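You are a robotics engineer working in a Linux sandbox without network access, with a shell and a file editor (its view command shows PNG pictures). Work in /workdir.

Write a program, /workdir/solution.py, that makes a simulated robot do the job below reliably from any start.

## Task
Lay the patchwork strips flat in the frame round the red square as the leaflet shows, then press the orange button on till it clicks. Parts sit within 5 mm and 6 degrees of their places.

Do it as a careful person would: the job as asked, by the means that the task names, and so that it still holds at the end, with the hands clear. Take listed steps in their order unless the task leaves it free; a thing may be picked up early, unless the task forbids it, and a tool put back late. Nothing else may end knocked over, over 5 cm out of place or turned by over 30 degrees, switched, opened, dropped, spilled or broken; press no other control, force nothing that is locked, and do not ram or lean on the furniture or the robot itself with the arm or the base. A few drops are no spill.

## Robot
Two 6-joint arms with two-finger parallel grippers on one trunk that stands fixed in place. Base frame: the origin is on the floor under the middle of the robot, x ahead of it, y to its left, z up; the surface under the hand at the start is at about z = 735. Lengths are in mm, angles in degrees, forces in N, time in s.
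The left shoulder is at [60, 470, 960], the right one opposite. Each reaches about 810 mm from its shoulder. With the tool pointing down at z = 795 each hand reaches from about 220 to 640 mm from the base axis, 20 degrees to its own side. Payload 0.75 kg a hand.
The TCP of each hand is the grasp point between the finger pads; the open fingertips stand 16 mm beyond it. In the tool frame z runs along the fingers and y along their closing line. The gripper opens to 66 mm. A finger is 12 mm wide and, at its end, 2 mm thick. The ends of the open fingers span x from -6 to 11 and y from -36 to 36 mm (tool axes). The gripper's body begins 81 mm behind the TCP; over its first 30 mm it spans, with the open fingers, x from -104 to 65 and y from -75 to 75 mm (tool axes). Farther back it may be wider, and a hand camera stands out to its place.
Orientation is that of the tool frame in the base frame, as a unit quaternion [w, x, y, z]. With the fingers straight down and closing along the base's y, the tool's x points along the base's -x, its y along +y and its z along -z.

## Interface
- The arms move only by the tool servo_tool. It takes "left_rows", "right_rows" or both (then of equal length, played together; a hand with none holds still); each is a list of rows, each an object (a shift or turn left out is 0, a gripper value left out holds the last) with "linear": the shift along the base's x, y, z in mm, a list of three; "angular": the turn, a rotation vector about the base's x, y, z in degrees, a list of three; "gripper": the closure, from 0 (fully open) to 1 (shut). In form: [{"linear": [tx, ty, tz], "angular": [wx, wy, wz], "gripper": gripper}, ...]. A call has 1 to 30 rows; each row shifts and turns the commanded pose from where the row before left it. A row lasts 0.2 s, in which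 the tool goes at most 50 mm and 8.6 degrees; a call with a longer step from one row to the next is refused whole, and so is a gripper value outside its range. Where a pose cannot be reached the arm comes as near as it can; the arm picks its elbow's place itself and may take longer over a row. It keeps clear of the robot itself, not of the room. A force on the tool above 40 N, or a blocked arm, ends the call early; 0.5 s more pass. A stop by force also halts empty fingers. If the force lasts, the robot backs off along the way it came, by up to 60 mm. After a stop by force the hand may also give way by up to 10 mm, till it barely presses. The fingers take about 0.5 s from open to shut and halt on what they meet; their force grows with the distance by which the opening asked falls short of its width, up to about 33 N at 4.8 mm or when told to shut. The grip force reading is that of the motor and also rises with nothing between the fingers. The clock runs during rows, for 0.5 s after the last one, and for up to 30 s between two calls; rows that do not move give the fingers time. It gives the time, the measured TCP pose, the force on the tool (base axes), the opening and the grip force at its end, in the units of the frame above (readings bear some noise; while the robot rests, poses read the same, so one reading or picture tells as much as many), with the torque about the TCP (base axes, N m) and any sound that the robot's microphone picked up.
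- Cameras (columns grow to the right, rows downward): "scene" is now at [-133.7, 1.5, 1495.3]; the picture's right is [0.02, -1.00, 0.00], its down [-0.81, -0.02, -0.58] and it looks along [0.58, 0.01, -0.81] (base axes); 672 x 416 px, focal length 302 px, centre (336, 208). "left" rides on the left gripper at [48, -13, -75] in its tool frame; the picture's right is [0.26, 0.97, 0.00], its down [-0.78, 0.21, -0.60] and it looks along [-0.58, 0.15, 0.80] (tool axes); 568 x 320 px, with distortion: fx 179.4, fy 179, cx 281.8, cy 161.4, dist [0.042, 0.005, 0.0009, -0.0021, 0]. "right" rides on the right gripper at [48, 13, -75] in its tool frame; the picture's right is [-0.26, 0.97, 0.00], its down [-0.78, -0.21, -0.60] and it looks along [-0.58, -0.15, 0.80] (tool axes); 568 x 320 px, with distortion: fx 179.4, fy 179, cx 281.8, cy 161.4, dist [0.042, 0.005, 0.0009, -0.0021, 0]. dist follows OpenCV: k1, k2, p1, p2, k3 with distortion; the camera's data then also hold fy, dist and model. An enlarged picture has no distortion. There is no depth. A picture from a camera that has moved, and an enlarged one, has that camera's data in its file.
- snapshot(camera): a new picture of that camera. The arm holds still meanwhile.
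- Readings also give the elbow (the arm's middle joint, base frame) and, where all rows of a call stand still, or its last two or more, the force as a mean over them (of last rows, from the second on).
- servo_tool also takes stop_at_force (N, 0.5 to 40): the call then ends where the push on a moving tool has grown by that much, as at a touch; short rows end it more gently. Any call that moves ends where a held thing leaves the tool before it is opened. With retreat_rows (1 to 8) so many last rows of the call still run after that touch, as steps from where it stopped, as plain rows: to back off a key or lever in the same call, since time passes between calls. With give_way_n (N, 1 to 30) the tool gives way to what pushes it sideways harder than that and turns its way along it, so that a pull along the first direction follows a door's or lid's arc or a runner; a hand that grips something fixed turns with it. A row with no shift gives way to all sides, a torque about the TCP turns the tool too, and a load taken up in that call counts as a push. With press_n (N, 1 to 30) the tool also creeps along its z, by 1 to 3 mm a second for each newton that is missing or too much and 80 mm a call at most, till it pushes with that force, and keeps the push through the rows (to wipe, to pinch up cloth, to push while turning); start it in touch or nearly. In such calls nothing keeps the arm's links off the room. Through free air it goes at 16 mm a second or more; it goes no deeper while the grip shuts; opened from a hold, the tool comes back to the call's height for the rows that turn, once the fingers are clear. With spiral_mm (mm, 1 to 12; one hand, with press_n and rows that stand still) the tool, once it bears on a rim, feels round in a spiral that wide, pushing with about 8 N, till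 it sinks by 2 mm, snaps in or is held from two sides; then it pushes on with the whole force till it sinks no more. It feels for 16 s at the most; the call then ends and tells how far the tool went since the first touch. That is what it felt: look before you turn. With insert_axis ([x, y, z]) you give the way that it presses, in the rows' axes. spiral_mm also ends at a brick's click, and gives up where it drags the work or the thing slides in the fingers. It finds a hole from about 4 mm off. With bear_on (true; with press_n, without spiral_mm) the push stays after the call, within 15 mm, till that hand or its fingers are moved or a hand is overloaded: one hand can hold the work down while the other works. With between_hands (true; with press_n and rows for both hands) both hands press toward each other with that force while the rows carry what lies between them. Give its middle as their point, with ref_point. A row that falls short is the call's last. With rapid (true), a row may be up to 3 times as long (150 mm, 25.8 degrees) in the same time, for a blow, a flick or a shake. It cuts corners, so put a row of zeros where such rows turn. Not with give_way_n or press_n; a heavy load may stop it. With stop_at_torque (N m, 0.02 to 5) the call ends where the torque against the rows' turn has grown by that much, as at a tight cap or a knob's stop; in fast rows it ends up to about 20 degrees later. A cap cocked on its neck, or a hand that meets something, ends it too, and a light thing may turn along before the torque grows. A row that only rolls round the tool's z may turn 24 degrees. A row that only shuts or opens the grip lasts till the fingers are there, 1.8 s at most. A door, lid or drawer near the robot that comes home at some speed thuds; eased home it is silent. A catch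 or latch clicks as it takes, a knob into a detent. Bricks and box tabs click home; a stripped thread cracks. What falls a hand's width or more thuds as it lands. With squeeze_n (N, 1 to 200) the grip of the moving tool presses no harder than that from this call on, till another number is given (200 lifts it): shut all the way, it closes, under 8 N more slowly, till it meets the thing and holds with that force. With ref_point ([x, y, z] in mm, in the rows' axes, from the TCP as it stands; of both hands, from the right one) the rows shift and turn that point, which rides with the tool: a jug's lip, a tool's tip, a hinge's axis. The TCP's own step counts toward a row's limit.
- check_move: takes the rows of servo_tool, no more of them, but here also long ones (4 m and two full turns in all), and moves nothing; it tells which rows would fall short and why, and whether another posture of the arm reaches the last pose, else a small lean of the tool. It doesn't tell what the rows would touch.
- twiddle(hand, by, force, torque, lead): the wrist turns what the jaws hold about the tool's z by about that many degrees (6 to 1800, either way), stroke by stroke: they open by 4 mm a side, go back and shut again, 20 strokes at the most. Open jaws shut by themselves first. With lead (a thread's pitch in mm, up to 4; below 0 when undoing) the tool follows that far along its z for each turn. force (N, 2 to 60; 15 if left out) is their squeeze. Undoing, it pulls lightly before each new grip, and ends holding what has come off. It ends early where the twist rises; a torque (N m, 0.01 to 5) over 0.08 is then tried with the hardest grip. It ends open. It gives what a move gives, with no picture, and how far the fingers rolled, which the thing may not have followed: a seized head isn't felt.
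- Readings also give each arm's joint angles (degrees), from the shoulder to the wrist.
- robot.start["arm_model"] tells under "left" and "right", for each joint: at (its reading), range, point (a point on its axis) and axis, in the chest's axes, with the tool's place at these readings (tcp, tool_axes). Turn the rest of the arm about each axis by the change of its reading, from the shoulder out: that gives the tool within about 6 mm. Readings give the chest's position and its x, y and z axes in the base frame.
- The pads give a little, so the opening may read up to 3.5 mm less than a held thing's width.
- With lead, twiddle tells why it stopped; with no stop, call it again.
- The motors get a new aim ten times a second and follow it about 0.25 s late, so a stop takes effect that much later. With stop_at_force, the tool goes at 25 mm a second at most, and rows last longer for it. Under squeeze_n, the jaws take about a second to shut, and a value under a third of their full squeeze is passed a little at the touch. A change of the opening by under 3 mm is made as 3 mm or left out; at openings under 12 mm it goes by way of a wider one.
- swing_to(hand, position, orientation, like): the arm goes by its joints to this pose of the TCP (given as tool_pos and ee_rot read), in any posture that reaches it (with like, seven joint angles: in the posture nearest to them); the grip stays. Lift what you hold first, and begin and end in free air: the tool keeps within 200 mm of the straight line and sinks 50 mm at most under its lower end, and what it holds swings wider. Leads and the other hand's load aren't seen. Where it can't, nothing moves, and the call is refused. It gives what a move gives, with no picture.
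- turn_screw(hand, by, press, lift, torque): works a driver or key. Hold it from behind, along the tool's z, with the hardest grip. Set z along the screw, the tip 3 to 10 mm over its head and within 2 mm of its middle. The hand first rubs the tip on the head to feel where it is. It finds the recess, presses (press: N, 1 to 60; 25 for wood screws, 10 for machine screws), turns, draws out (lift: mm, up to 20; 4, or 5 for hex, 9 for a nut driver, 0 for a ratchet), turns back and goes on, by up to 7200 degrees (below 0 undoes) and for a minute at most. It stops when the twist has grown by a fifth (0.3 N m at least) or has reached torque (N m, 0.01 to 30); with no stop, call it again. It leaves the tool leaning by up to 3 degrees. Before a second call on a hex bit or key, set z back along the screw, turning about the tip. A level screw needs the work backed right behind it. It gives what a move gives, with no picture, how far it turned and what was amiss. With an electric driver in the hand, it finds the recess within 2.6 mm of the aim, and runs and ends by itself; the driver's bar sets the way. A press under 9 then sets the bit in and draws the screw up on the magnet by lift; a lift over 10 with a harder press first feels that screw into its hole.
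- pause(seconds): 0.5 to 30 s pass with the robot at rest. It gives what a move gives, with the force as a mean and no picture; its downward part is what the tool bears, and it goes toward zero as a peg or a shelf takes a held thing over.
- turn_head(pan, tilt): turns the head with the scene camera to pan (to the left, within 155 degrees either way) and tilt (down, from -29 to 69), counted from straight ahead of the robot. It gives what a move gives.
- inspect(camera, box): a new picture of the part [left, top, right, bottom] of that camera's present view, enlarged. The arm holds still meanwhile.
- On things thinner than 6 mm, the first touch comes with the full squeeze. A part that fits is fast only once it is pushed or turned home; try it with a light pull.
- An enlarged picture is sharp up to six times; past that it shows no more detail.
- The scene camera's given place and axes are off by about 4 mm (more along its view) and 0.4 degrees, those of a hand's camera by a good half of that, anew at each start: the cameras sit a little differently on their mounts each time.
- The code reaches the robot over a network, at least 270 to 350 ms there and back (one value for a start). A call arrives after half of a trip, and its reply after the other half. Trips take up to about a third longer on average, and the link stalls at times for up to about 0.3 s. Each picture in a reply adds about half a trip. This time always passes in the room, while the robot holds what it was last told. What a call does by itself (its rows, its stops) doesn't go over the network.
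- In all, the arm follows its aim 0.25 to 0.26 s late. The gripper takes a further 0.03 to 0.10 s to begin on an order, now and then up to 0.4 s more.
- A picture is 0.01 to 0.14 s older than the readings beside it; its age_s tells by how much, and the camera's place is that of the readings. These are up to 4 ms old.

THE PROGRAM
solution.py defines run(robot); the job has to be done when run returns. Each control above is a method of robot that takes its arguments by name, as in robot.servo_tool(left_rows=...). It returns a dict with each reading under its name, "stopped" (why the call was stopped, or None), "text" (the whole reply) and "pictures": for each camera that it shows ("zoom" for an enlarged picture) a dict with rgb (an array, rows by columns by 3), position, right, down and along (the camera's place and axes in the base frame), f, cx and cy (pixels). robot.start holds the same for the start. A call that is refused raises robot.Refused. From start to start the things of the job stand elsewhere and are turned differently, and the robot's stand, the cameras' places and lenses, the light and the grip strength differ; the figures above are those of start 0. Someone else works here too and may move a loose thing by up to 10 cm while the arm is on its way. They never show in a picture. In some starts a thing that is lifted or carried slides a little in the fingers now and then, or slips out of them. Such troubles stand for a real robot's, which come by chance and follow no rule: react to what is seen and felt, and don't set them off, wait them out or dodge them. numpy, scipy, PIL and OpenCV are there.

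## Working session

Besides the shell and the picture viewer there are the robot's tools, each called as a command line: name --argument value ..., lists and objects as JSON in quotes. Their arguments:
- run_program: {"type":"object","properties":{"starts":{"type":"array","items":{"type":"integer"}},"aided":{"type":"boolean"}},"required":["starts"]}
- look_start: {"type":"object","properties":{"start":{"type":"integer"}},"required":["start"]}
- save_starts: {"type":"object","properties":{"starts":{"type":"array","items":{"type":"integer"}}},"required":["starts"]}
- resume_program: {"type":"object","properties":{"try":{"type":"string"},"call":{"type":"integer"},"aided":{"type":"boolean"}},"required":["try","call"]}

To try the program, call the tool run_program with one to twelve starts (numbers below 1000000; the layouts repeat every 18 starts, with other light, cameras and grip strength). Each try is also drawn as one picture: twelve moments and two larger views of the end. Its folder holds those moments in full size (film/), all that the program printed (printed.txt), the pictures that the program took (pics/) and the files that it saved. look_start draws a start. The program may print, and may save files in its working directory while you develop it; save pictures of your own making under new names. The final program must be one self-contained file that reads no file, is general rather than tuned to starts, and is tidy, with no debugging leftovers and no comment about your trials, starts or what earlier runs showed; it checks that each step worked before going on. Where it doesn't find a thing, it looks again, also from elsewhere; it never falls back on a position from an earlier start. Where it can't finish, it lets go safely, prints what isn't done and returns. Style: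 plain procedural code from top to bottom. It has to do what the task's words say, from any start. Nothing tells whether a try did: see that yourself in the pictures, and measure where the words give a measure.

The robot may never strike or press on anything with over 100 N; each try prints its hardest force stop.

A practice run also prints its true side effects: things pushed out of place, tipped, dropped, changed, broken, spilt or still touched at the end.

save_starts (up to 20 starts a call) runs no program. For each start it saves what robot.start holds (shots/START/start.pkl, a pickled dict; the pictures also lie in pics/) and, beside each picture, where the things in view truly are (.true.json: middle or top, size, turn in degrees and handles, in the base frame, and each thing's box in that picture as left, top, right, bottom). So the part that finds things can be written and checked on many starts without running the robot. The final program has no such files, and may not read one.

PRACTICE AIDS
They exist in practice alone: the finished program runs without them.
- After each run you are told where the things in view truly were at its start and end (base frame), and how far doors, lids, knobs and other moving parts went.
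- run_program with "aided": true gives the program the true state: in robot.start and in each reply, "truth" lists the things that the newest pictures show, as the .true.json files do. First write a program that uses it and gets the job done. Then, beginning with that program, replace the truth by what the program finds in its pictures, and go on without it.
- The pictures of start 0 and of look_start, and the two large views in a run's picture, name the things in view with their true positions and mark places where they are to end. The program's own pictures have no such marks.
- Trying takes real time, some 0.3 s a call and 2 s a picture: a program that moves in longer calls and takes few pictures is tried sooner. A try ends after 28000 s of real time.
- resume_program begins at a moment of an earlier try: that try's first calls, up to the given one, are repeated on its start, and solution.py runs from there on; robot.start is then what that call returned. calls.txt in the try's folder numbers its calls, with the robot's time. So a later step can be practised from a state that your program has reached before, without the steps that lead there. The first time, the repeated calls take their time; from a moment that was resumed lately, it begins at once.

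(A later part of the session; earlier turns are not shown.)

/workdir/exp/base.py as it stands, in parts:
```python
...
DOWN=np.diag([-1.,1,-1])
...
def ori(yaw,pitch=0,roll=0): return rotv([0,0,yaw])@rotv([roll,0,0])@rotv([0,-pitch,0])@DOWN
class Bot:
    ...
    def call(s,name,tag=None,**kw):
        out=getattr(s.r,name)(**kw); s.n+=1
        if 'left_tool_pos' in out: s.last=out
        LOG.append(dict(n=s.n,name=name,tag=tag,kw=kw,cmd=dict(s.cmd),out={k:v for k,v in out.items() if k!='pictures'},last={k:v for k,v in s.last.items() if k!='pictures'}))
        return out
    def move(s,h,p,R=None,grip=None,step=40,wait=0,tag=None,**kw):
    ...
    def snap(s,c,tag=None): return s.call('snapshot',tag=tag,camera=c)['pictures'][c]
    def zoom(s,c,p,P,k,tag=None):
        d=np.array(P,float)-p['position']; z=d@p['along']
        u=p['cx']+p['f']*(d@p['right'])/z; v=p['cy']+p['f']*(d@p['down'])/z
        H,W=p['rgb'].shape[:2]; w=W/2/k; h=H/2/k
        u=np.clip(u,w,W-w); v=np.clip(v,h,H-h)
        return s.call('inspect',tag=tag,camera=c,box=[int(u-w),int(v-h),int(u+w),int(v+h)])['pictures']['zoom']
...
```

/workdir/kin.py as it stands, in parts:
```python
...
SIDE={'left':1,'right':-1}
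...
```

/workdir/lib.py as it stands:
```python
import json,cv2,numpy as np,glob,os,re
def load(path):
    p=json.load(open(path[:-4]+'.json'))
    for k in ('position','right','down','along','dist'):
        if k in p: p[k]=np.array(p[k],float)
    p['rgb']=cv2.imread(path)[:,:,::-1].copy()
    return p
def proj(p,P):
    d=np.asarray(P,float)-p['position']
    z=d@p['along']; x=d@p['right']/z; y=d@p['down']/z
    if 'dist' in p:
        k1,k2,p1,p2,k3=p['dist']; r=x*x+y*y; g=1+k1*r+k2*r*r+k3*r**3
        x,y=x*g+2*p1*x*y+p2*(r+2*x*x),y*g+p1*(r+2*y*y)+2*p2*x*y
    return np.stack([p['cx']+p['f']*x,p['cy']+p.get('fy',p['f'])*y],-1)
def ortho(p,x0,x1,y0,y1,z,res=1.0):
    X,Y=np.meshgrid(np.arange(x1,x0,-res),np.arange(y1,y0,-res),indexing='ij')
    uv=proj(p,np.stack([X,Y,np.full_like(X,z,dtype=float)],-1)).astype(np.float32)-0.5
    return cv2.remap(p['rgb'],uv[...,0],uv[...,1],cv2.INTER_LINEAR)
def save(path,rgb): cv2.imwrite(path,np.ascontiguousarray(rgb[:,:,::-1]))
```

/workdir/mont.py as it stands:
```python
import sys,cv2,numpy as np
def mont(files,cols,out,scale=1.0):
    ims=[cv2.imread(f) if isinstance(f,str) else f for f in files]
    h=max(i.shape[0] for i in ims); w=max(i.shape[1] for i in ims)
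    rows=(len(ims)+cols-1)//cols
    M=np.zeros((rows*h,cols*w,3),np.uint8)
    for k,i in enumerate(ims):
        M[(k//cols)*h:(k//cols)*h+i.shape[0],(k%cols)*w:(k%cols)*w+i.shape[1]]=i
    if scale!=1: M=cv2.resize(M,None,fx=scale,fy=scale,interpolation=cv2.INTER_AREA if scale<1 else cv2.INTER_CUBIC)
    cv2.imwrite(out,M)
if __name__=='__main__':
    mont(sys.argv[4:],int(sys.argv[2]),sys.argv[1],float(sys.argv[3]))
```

View /workdir/pics/m.png

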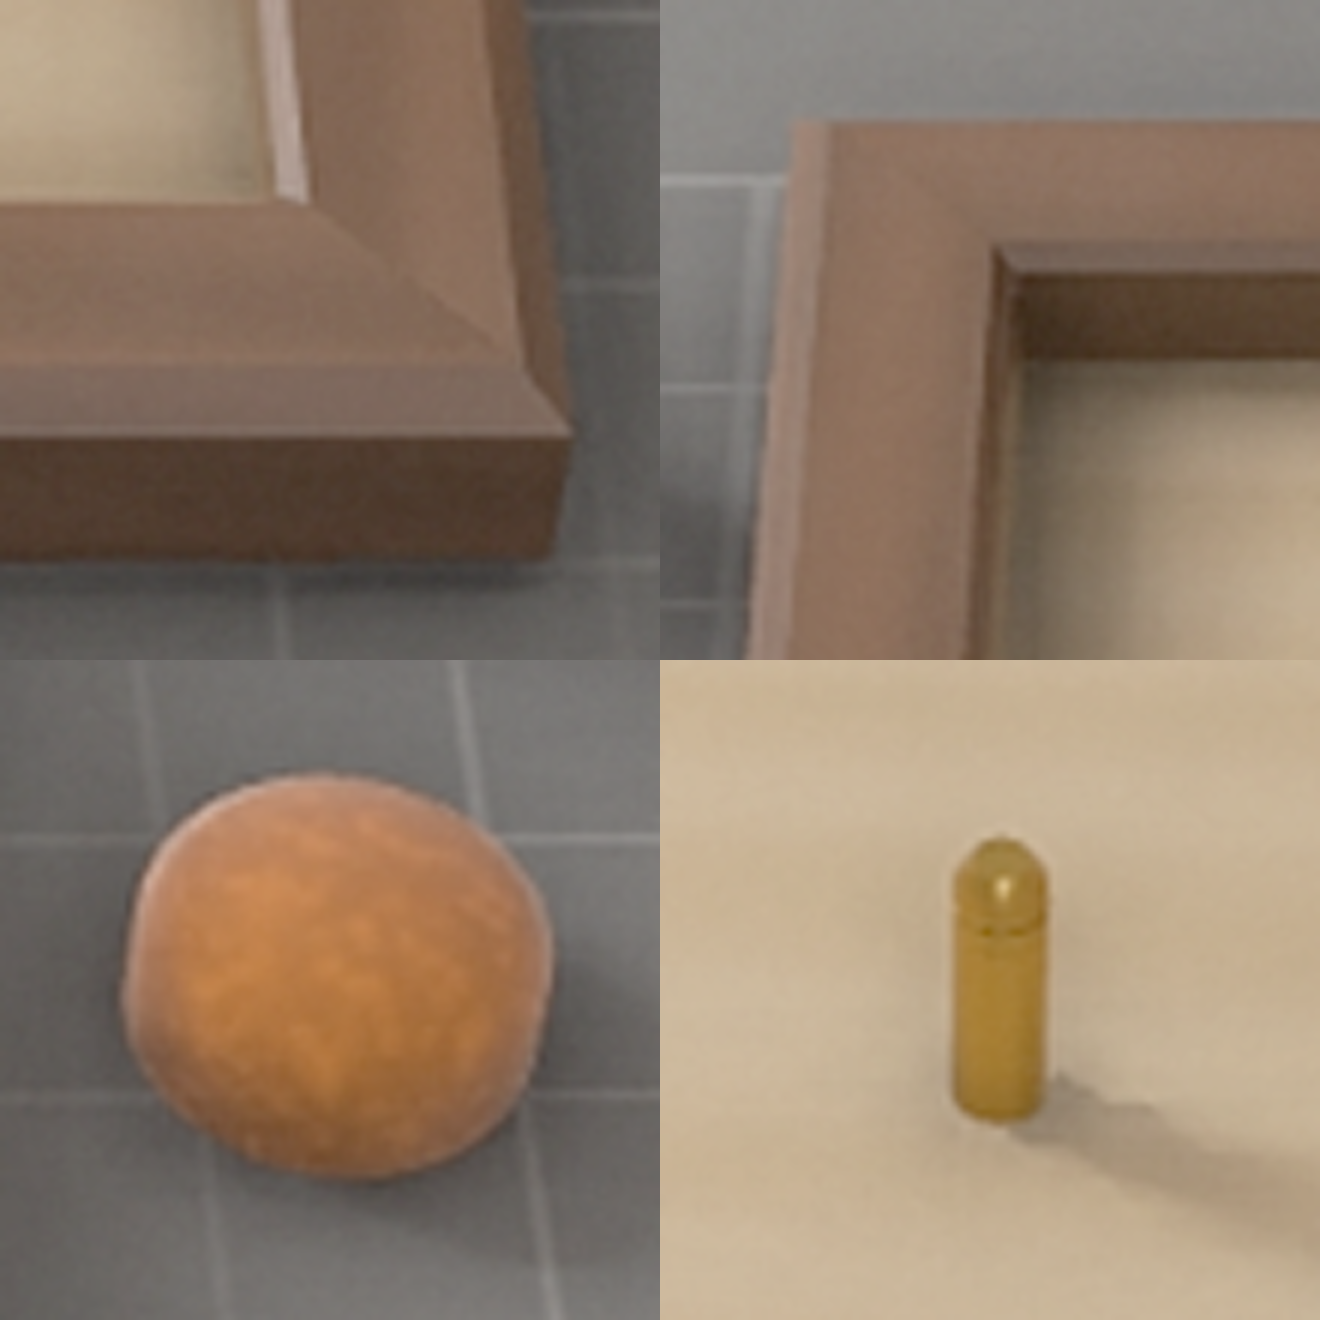

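```bash
cd /workdir; cat > exp/e3.py <<'E'
def main(b):
    for h,s in SIDE.items(): b.move(h,[200,s*520,1100],DOWN)
    b.call('turn_head',pan=0,tilt=50)
    sc=b.snap('scene')
    for y in (390,0,-390): b.zoom('scene',sc,[480,y,745],2.6,'survey')
    T={t['name']:t for t in b.last['truth']}
    F=np.array(T['patchwork frame']['centre'])
    b.zoom('scene',sc,F,5.2,'frame')
    rng=np.random.default_rng(int(b.last['clock']*1000))
    for h,s in SIDE.items():
        for p,yaw,pitch in [([400,330,880],45,0),([520,330,840],90,0),([480,250,830],150,0),([400,200,840],0,0),([400,300,830],-60,0),([360,100,840],30,10),([430,110,830],90,20),([560,200,830],30,20)]:
            b.move(h,[p[0],s*p[1],p[2]],ori(-s*yaw,pitch),wait=4)
            b.snap(h,'view')
        b.move(h,[200,s*520,1100],DOWN)
E
cat exp/base.py kin.py exp/e3.py > solution.py
```

```text
(no output)
```

run_program --starts '[9,10,11,12,13,14,15,16,17]' --aided true

```text
start 9: the program ran to its end; ended at 84 s after 42 calls; force stops 0; side effects: none; picture: runs/007_start9/film.png
truly, at the start (base frame, mm): patchwork frame middle [560.0, -10.0, 755.0], turned -90.0 degrees; red centre square middle [368.0, -11.0, 749.0], turned 5.0 degrees; yellow patchwork strip middle [353.0, 66.0, 749.0], turned -127.0 degrees; pink patchwork strip middle [527.0, -185.0, 749.0], turned 109.0 degrees; teal patchwork strip middle [655.0, 446.0, 743.0], turned 176.0 degrees; blue patchwork strip middle [658.0, 180.0, 749.0], turned -88.0 degrees; cream patchwork strip middle [423.0, -420.0, 749.0], turned 80.0 degrees; yellow patchwork strip middle [376.0, 337.0, 749.0], turned 91.0 degrees; green patchwork strip middle [592.0, -459.0, 748.0], turned 21.0 degrees; purple patchwork strip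 middle [624.0, -388.0, 749.0], turned -166.0 degrees; pink patchwork strip middle [353.0, 164.0, 749.0], turned 87.0 degrees; white patchwork strip middle [397.0, -278.0, 749.0], turned -60.0 degrees; blue patchwork strip middle [712.0, 349.0, 748.0], turned -179.0 degrees; teal patchwork strip middle [687.0, 263.0, 749.0], turned -170.0 degrees; yellow patchwork strip middle [484.0, -334.0, 749.0], turned -89.0 degrees; cream patchwork strip middle [537.0, 304.0, 749.0], turned -89.0 degrees
truly, at the end (base frame, mm): patchwork frame middle [560.0, -10.0, 755.0], turned -90.0 degrees; red centre square middle [368.0, -11.0, 749.0], turned 5.0 degrees; yellow patchwork strip middle [353.0, 66.0, 749.0], turned -127.0 degrees; pink patchwork strip middle [527.0, -185.0, 749.0], turned 109.0 degrees; teal patchwork strip middle [655.0, 446.0, 743.0], turned 176.0 degrees; blue patchwork strip middle [658.0, 180.0, 749.0], turned -88.0 degrees; cream patchwork strip middle [423.0, -420.0, 749.0], turned 80.0 degrees; yellow patchwork strip middle [376.0, 337.0, 749.0], turned 91.0 degrees; green patchwork strip middle [592.0, -459.0, 748.0], turned 21.0 degrees; purple patchwork strip middle [624.0, -388.0, 749.0], turned -166.0 degrees; pink patchwork strip middle [353.0, 164.0, 749.0], turned 87.0 degrees; white patchwork strip middle [397.0, -278.0, 749.0], turned -60.0 degrees; blue patchwork strip middle [712.0, 349.0, 748.0], turned -179.0 degrees; teal patchwork strip middle [687.0, 263.0, 749.0], turned -170.0 degrees; yellow patchwork strip middle [484.0, -334.0, 749.0], turned -89.0 degrees; cream patchwork strip middle [537.0, 304.0, 749.0], turned -89.0 degrees

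start 10: the program ran to its end; ended at 85 s after 42 calls; force stops 0; side effects: none; picture: runs/007_start10/film.png
truly, at the start (base frame, mm): patchwork frame middle [507.0, -49.0, 755.0], turned -90.0 degrees; red centre square middle [318.0, -136.0, 749.0], turned 17.0 degrees; yellow patchwork strip middle [393.0, 199.0, 749.0], turned 59.0 degrees; pink patchwork strip middle [575.0, -430.0, 749.0], turned -149.0 degrees; teal patchwork strip middle [431.0, 376.0, 749.0], turned 78.0 degrees; blue patchwork strip middle [660.0, 206.0, 748.0], turned -171.0 degrees; cream patchwork strip middle [324.0, -386.0, 749.0], turned -155.0 degrees; yellow patchwork strip middle [330.0, 331.0, 749.0], turned 141.0 degrees; green patchwork strip middle [467.0, -507.0, 745.0], turned 175.0 degrees; purple patchwork strip middle [510.0, -259.0, 749.0], turned -88.0 degrees; pink patchwork strip middle [329.0, 181.0, 749.0], turned -67.0 degrees; white patchwork strip middle [351.0, -228.0, 749.0], turned 32.0 degrees; blue patchwork strip middle [661.0, 272.0, 748.0], turned -9.0 degrees; teal patchwork strip middle [543.0, 181.0, 749.0], turned -90.0 degrees; yellow patchwork strip middle [430.0, -373.0, 749.0], turned -89.0 degrees; cream patchwork strip middle [484.0, 265.0, 749.0], turned -89.0 degrees
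truly, at the end (base frame, mm): patchwork frame middle [507.0, -49.0, 755.0], turned -90.0 degrees; red centre square middle [318.0, -136.0, 749.0], turned 17.0 degrees; yellow patchwork strip middle [393.0, 199.0, 749.0], turned 59.0 degrees; pink patchwork strip middle [575.0, -430.0, 749.0], turned -149.0 degrees; teal patchwork strip middle [431.0, 376.0, 749.0], turned 78.0 degrees; blue patchwork strip middle [660.0, 206.0, 748.0], turned -171.0 degrees; cream patchwork strip middle [324.0, -386.0, 749.0], turned -155.0 degrees; yellow patchwork strip middle [330.0, 331.0, 749.0], turned 141.0 degrees; green patchwork strip middle [467.0, -507.0, 745.0], turned 175.0 degrees; purple patchwork strip middle [510.0, -259.0, 749.0], turned -88.0 degrees; pink patchwork strip middle [329.0, 181.0, 749.0], turned -67.0 degrees; white patchwork strip middle [351.0, -228.0, 749.0], turned 32.0 degrees; blue patchwork strip middle [661.0, 272.0, 748.0], turned -9.0 degrees; teal patchwork strip middle [543.0, 181.0, 749.0], turned -90.0 degrees; yellow patchwork strip middle [430.0, -373.0, 749.0], turned -89.0 degrees; cream patchwork strip middle [466.0, 174.0, 749.0], turned -90.0 degrees

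start 11: the program ran to its end; ended at 84 s after 42 calls; force stops 0; side effects: none; picture: runs/007_start11/film.png
truly, at the start (base frame, mm): patchwork frame middle [565.0, -120.0, 755.0], turned -89.0 degrees; red centre square middle [411.0, -235.0, 749.0], turned 9.0 degrees; yellow patchwork strip middle [522.0, 135.0, 749.0], turned -54.0 degrees; pink patchwork strip middle [480.0, -291.0, 749.0], turned 139.0 degrees; teal patchwork strip middle [611.0, 269.0, 749.0], turned 130.0 degrees; blue patchwork strip middle [646.0, 63.0, 749.0], turned 114.0 degrees; cream patchwork strip middle [625.0, -504.0, 749.0], turned 107.0 degrees; yellow patchwork strip middle [350.0, 168.0, 749.0], turned -82.0 degrees; green patchwork strip middle [365.0, -450.0, 749.0], turned 96.0 degrees; purple patchwork strip middle [571.0, -330.0, 749.0], turned -87.0 degrees; pink patchwork strip middle [412.0, 72.0, 749.0], turned -90.0 degrees; white patchwork strip middle [416.0, -342.0, 749.0], turned -89.0 degrees; blue patchwork strip middle [687.0, 220.0, 749.0], turned 110.0 degrees; teal patchwork strip middle [598.0, 110.0, 749.0], turned -89.0 degrees; yellow patchwork strip middle [493.0, -445.0, 749.0], turned -88.0 degrees; cream patchwork strip middle [575.0, 348.0, 743.0], turned 177.0 degrees
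truly, at the end (base frame, mm): patchwork frame middle [565.0, -120.0, 755.0], turned -89.0 degrees; red centre square middle [411.0, -235.0, 749.0], turned 9.0 degrees; yellow patchwork strip middle [522.0, 135.0, 749.0], turned -54.0 degrees; pink patchwork strip middle [480.0, -291.0, 749.0], turned 139.0 degrees; teal patchwork strip middle [611.0, 269.0, 749.0], turned 130.0 degrees; blue patchwork strip middle [646.0, 63.0, 749.0], turned 114.0 degrees; cream patchwork strip middle [625.0, -504.0, 749.0], turned 107.0 degrees; yellow patchwork strip middle [350.0, 168.0, 749.0], turned -82.0 degrees; green patchwork strip middle [365.0, -450.0, 749.0], turned 96.0 degrees; purple patchwork strip middle [571.0, -330.0, 749.0], turned -87.0 degrees; pink patchwork strip middle [412.0, 72.0, 749.0], turned -90.0 degrees; white patchwork strip middle [416.0, -342.0, 749.0], turned -89.0 degrees; blue patchwork strip middle [687.0, 220.0, 749.0], turned 110.0 degrees; teal patchwork strip middle [598.0, 110.0, 749.0], turned -89.0 degrees; yellow patchwork strip middle [493.0, -445.0, 749.0], turned -88.0 degrees; cream patchwork strip middle [575.0, 348.0, 743.0], turned 177.0 degrees

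start 12: the program ran to its end; ended at 82 s after 42 calls; force stops 0; side effects: none; picture: runs/007_start12/film.png
truly, at the start (base frame, mm): patchwork frame middle [510.0, -10.0, 755.0], turned -90.0 degrees; red centre square middle [343.0, -70.0, 749.0], turned -78.0 degrees; yellow patchwork strip middle [346.0, 118.0, 749.0], turned -1.0 degrees; pink patchwork strip middle [426.0, -160.0, 749.0], turned 4.0 degrees; teal patchwork strip middle [538.0, 435.0, 748.0], turned -159.0 degrees; blue patchwork strip middle [608.0, 180.0, 749.0], turned -88.0 degrees; cream patchwork strip middle [304.0, -346.0, 749.0], turned -116.0 degrees; yellow patchwork strip middle [348.0, 387.0, 749.0], turned -169.0 degrees; green patchwork strip middle [511.0, -410.0, 749.0], turned 179.0 degrees; purple patchwork strip middle [482.0, -200.0, 749.0], turned 3.0 degrees; pink patchwork strip middle [351.0, 238.0, 749.0], turned -95.0 degrees; white patchwork strip middle [358.0, -230.0, 749.0], turned -90.0 degrees; blue patchwork strip middle [633.0, 315.0, 749.0], turned 102.0 degrees; teal patchwork strip middle [546.0, 220.0, 749.0], turned -90.0 degrees; yellow patchwork strip middle [434.0, -334.0, 749.0], turned -89.0 degrees; cream patchwork strip middle [487.0, 304.0, 749.0], turned -89.0 degrees
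truly, at the end (base frame, mm): patchwork frame middle [510.0, -10.0, 755.0], turned -90.0 degrees; red centre square middle [343.0, -70.0, 749.0], turned -78.0 degrees; yellow patchwork strip middle [346.0, 118.0, 749.0], turned -1.0 degrees; pink patchwork strip middle [426.0, -160.0, 749.0], turned 4.0 degrees; teal patchwork strip middle [538.0, 435.0, 748.0], turned -159.0 degrees; blue patchwork strip middle [608.0, 180.0, 749.0], turned -88.0 degrees; cream patchwork strip middle [304.0, -346.0, 749.0], turned -116.0 degrees; yellow patchwork strip middle [348.0, 387.0, 749.0], turned -169.0 degrees; green patchwork strip middle [511.0, -410.0, 749.0], turned 179.0 degrees; purple patchwork strip middle [482.0, -200.0, 749.0], turned 3.0 degrees; pink patchwork strip middle [351.0, 238.0, 749.0], turned -95.0 degrees; white patchwork strip middle [358.0, -230.0, 749.0], turned -90.0 degrees; blue patchwork strip middle [633.0, 315.0, 749.0], turned 102.0 degrees; teal patchwork strip middle [546.0, 220.0, 749.0], turned -90.0 degrees; yellow patchwork strip middle [434.0, -334.0, 749.0], turned -89.0 degrees; cream patchwork strip middle [487.0, 304.0, 749.0], turned -89.0 degrees

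start 13: the program ran to its end; ended at 84 s after 42 calls; force stops 0; side effects: none; picture: runs/007_start13/film.png
truly, at the start (base frame, mm): patchwork frame middle [515.0, -21.0, 755.0], turned -90.0 degrees; red centre square middle [347.0, -58.0, 749.0], turned 68.0 degrees; yellow patchwork strip middle [555.0, 369.0, 749.0], turned -33.0 degrees; pink patchwork strip middle [459.0, -168.0, 749.0], turned -4.0 degrees; teal patchwork strip middle [415.0, 418.0, 749.0], turned -143.0 degrees; blue patchwork strip middle [616.0, 233.0, 749.0], turned 138.0 degrees; cream patchwork strip middle [424.0, -443.0, 749.0], turned -52.0 degrees; yellow patchwork strip middle [345.0, 319.0, 749.0], turned -144.0 degrees; green patchwork strip middle [314.0, -378.0, 749.0], turned -71.0 degrees; purple patchwork strip middle [519.0, -231.0, 749.0], turned -87.0 degrees; pink patchwork strip middle [364.0, 136.0, 749.0], turned 87.0 degrees; white patchwork strip middle [345.0, -207.0, 749.0], turned 92.0 degrees; blue patchwork strip middle [656.0, 336.0, 749.0], turned 41.0 degrees; teal patchwork strip middle [549.0, 210.0, 749.0], turned -90.0 degrees; yellow patchwork strip middle [448.0, -299.0, 749.0], turned 100.0 degrees; cream patchwork strip middle [490.0, 293.0, 749.0], turned -89.0 degrees
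truly, at the end (base frame, mm): patchwork frame middle [515.0, -21.0, 755.0], turned -90.0 degrees; red centre square middle [347.0, -58.0, 749.0], turned 68.0 degrees; yellow patchwork strip middle [555.0, 369.0, 749.0], turned -33.0 degrees; pink patchwork strip middle [459.0, -168.0, 749.0], turned -4.0 degrees; teal patchwork strip middle [415.0, 418.0, 749.0], turned -143.0 degrees; blue patchwork strip middle [616.0, 233.0, 749.0], turned 138.0 degrees; cream patchwork strip middle [424.0, -443.0, 749.0], turned -52.0 degrees; yellow patchwork strip middle [345.0, 319.0, 749.0], turned -144.0 degrees; green patchwork strip middle [314.0, -378.0, 749.0], turned -71.0 degrees; purple patchwork strip middle [519.0, -231.0, 749.0], turned -87.0 degrees; pink patchwork strip middle [364.0, 136.0, 749.0], turned 87.0 degrees; white patchwork strip middle [345.0, -207.0, 749.0], turned 92.0 degrees; blue patchwork strip middle [656.0, 336.0, 749.0], turned 41.0 degrees; teal patchwork strip middle [549.0, 210.0, 749.0], turned -90.0 degrees; yellow patchwork strip middle [448.0, -299.0, 749.0], turned 100.0 degrees; cream patchwork strip middle [490.0, 293.0, 749.0], turned -89.0 degrees

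start 14: the program ran to its end; ended at 83 s after 42 calls; force stops 0; side effects: none; picture: runs/007_start14/film.png
truly, at the start (base frame, mm): patchwork frame middle [510.0, -10.0, 755.0], turned -90.0 degrees; red centre square middle [333.0, -24.0, 749.0], turned -175.0 degrees; yellow patchwork strip middle [473.0, 176.0, 749.0], turned -48.0 degrees; pink patchwork strip middle [558.0, -425.0, 749.0], turned 79.0 degrees; teal patchwork strip middle [563.0, 424.0, 749.0], turned -101.0 degrees; blue patchwork strip middle [611.0, 165.0, 749.0], turned -59.0 degrees; cream patchwork strip middle [304.0, -214.0, 749.0], turned -80.0 degrees; yellow patchwork strip middle [445.0, 438.0, 748.0], turned -81.0 degrees; green patchwork strip middle [353.0, -462.0, 747.0], turned 27.0 degrees; purple patchwork strip middle [499.0, -197.0, 749.0], turned -63.0 degrees; pink patchwork strip middle [329.0, 220.0, 749.0], turned 85.0 degrees; white patchwork strip middle [358.0, -230.0, 749.0], turned -90.0 degrees; blue patchwork strip middle [612.0, 324.0, 749.0], turned -90.0 degrees; teal patchwork strip middle [546.0, 220.0, 749.0], turned -90.0 degrees; yellow patchwork strip middle [432.0, -372.0, 749.0], turned -176.0 degrees; cream patchwork strip middle [487.0, 304.0, 749.0], turned -89.0 degrees
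truly, at the end (base frame, mm): patchwork frame middle [547.0, 0.0, 755.0], turned -89.0 degrees; red centre square middle [333.0, -24.0, 749.0], turned -175.0 degrees; yellow patchwork strip middle [473.0, 176.0, 749.0], turned -48.0 degrees; pink patchwork strip middle [558.0, -425.0, 749.0], turned 79.0 degrees; teal patchwork strip middle [563.0, 424.0, 749.0], turned -101.0 degrees; blue patchwork strip middle [611.0, 165.0, 749.0], turned -59.0 degrees; cream patchwork strip middle [304.0, -214.0, 749.0], turned -80.0 degrees; yellow patchwork strip middle [445.0, 438.0, 748.0], turned -81.0 degrees; green patchwork strip middle [353.0, -462.0, 747.0], turned 27.0 degrees; purple patchwork strip middle [499.0, -197.0, 749.0], turned -63.0 degrees; pink patchwork strip middle [329.0, 220.0, 749.0], turned 85.0 degrees; white patchwork strip middle [358.0, -230.0, 749.0], turned -90.0 degrees; blue patchwork strip middle [612.0, 324.0, 749.0], turned -90.0 degrees; teal patchwork strip middle [546.0, 220.0, 749.0], turned -90.0 degrees; yellow patchwork strip middle [432.0, -372.0, 749.0], turned -176.0 degrees; cream patchwork strip middle [487.0, 304.0, 749.0], turned -89.0 degrees

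start 15: the program ran to its end; ended at 84 s after 42 calls; force stops 0; side effects: none; picture: runs/007_start15/film.png
truly, at the start (base frame, mm): patchwork frame middle [510.0, -10.0, 755.0], turned -90.0 degrees; red centre square middle [304.0, -107.0, 749.0], turned 35.0 degrees; yellow patchwork strip middle [335.0, 48.0, 749.0], turned 2.0 degrees; pink patchwork strip middle [435.0, -190.0, 749.0], turned -90.0 degrees; teal patchwork strip middle [423.0, 409.0, 749.0], turned 121.0 degrees; blue patchwork strip middle [608.0, 180.0, 749.0], turned -88.0 degrees; cream patchwork strip middle [320.0, -400.0, 749.0], turned -63.0 degrees; yellow patchwork strip middle [296.0, 295.0, 749.0], turned 99.0 degrees; green patchwork strip middle [512.0, -400.0, 749.0], turned 18.0 degrees; purple patchwork strip middle [513.0, -220.0, 749.0], turned -88.0 degrees; pink patchwork strip middle [342.0, 150.0, 749.0], turned -66.0 degrees; white patchwork strip middle [342.0, -286.0, 749.0], turned 132.0 degrees; blue patchwork strip middle [648.0, 306.0, 749.0], turned 111.0 degrees; teal patchwork strip middle [546.0, 220.0, 749.0], turned -90.0 degrees; yellow patchwork strip middle [430.0, -468.0, 743.0], turned 1.0 degrees; cream patchwork strip middle [487.0, 304.0, 749.0], turned -89.0 degrees
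truly, at the end (base frame, mm): patchwork frame middle [510.0, -10.0, 755.0], turned -90.0 degrees; red centre square middle [304.0, -107.0, 749.0], turned 35.0 degrees; yellow patchwork strip middle [335.0, 48.0, 749.0], turned 2.0 degrees; pink patchwork strip middle [435.0, -190.0, 749.0], turned -90.0 degrees; teal patchwork strip middle [423.0, 409.0, 749.0], turned 121.0 degrees; blue patchwork strip middle [608.0, 180.0, 749.0], turned -88.0 degrees; cream patchwork strip middle [320.0, -400.0, 749.0], turned -63.0 degrees; yellow patchwork strip middle [296.0, 295.0, 749.0], turned 99.0 degrees; green patchwork strip middle [512.0, -400.0, 749.0], turned 18.0 degrees; purple patchwork strip middle [513.0, -220.0, 749.0], turned -88.0 degrees; pink patchwork strip middle [342.0, 150.0, 749.0], turned -66.0 degrees; white patchwork strip middle [342.0, -286.0, 749.0], turned 132.0 degrees; blue patchwork strip middle [648.0, 306.0, 749.0], turned 111.0 degrees; teal patchwork strip middle [546.0, 220.0, 749.0], turned -90.0 degrees; yellow patchwork strip middle [430.0, -468.0, 743.0], turned 1.0 degrees; cream patchwork strip middle [487.0, 304.0, 749.0], turned -89.0 degrees

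start 16: the program ran to its end; ended at 84 s after 42 calls; force stops 0; side effects: none; picture: runs/007_start16/film.png
truly, at the start (base frame, mm): patchwork frame middle [510.0, -10.0, 755.0], turned -90.0 degrees; red centre square middle [305.0, -21.0, 749.0], turned 164.0 degrees; yellow patchwork strip middle [443.0, 171.0, 749.0], turned 82.0 degrees; pink patchwork strip middle [408.0, -192.0, 749.0], turned -78.0 degrees; teal patchwork strip middle [545.0, 384.0, 749.0], turned 44.0 degrees; blue patchwork strip middle [639.0, 167.0, 749.0], turned -53.0 degrees; cream patchwork strip middle [358.0, -416.0, 749.0], turned -92.0 degrees; yellow patchwork strip middle [343.0, 364.0, 749.0], turned 110.0 degrees; green patchwork strip middle [456.0, -464.0, 747.0], turned -34.0 degrees; purple patchwork strip middle [475.0, -301.0, 749.0], turned 93.0 degrees; pink patchwork strip middle [352.0, 200.0, 749.0], turned -90.0 degrees; white patchwork strip middle [340.0, -190.0, 749.0], turned -64.0 degrees; blue patchwork strip middle [624.0, 298.0, 749.0], turned 112.0 degrees; teal patchwork strip middle [546.0, 220.0, 749.0], turned -90.0 degrees; yellow patchwork strip middle [434.0, -334.0, 749.0], turned -89.0 degrees; cream patchwork strip middle [486.0, 304.0, 749.0], turned -89.0 degrees
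truly, at the end (base frame, mm): patchwork frame middle [510.0, -10.0, 755.0], turned -90.0 degrees; red centre square middle [305.0, -21.0, 749.0], turned 164.0 degrees; yellow patchwork strip middle [443.0, 171.0, 749.0], turned 82.0 degrees; pink patchwork strip middle [408.0, -192.0, 749.0], turned -78.0 degrees; teal patchwork strip middle [545.0, 384.0, 749.0], turned 44.0 degrees; blue patchwork strip middle [639.0, 167.0, 749.0], turned -53.0 degrees; cream patchwork strip middle [358.0, -416.0, 749.0], turned -92.0 degrees; yellow patchwork strip middle [343.0, 364.0, 749.0], turned 110.0 degrees; green patchwork strip middle [456.0, -464.0, 747.0], turned -34.0 degrees; purple patchwork strip middle [475.0, -301.0, 749.0], turned 93.0 degrees; pink patchwork strip middle [352.0, 200.0, 749.0], turned -90.0 degrees; white patchwork strip middle [340.0, -190.0, 749.0], turned -64.0 degrees; blue patchwork strip middle [624.0, 298.0, 749.0], turned 112.0 degrees; teal patchwork strip middle [546.0, 220.0, 749.0], turned -90.0 degrees; yellow patchwork strip middle [434.0, -334.0, 749.0], turned -89.0 degrees; cream patchwork strip middle [486.0, 304.0, 749.0], turned -89.0 degrees

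start 17: the program ran to its end; ended at 82 s after 42 calls; force stops 0; side effects: none; picture: runs/007_start17/film.png
truly, at the start (base frame, mm): patchwork frame middle [510.0, -10.0, 755.0], turned -90.0 degrees; red centre square middle [407.0, -189.0, 749.0], turned -91.0 degrees; yellow patchwork strip middle [334.0, 369.0, 749.0], turned 54.0 degrees; pink patchwork strip middle [280.0, -148.0, 745.0], turned -89.0 degrees; teal patchwork strip middle [548.0, 364.0, 749.0], turned -92.0 degrees; blue patchwork strip middle [654.0, 222.0, 749.0], turned -97.0 degrees; cream patchwork strip middle [607.0, -409.0, 749.0], turned 72.0 degrees; yellow patchwork strip middle [441.0, 448.0, 743.0], turned -178.0 degrees; green patchwork strip middle [385.0, -361.0, 749.0], turned -85.0 degrees; purple patchwork strip middle [513.0, -220.0, 749.0], turned -88.0 degrees; pink patchwork strip middle [325.0, 263.0, 749.0], turned -93.0 degrees; white patchwork strip middle [316.0, -293.0, 749.0], turned -88.0 degrees; blue patchwork strip middle [612.0, 324.0, 749.0], turned -90.0 degrees; teal patchwork strip middle [546.0, 220.0, 749.0], turned -90.0 degrees; yellow patchwork strip middle [434.0, -334.0, 749.0], turned -89.0 degrees; cream patchwork strip middle [487.0, 304.0, 749.0], turned -89.0 degrees
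truly, at the end (base frame, mm): patchwork frame middle [510.0, -10.0, 755.0], turned -90.0 degrees; red centre square middle [407.0, -189.0, 749.0], turned -91.0 degrees; yellow patchwork strip middle [334.0, 369.0, 749.0], turned 54.0 degrees; pink patchwork strip middle [280.0, -148.0, 745.0], turned -89.0 degrees; teal patchwork strip middle [548.0, 364.0, 749.0], turned -92.0 degrees; blue patchwork strip middle [654.0, 222.0, 749.0], turned -97.0 degrees; cream patchwork strip middle [607.0, -409.0, 749.0], turned 72.0 degrees; yellow patchwork strip middle [441.0, 448.0, 743.0], turned -178.0 degrees; green patchwork strip middle [385.0, -361.0, 749.0], turned -85.0 degrees; purple patchwork strip middle [513.0, -220.0, 749.0], turned -88.0 degrees; pink patchwork strip middle [325.0, 263.0, 749.0], turned -93.0 degrees; white patchwork strip middle [316.0, -293.0, 749.0], turned -88.0 degrees; blue patchwork strip middle [612.0, 324.0, 749.0], turned -90.0 degrees; teal patchwork strip middle [546.0, 220.0, 749.0], turned -90.0 degrees; yellow patchwork strip middle [434.0, -334.0, 749.0], turned -89.0 degrees; cream patchwork strip middle [487.0, 304.0, 749.0], turned -89.0 degrees
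```

```bash
cd /workdir; python3 -c "
from lib import *
from mont import mont
ims=[]
for s in range(9,18):
    o=None
    fs=sorted(glob.glob(f'runs/007_start{s}/pics/*zoom.png'))
    for k in (0,2,1):
        a=ortho(load(fs[k]),220,840,-660,660,757,2)
        m=cv2.erode((a.sum(2)>0).astype(np.uint8),np.ones((3,3)))>0
        o=a if o is None else np.where(m[...,None],a,o)
    ims.append(o[:,:,::-1])
mont(ims,3,'pics/m.png')
"
```

```text
(no output)
```

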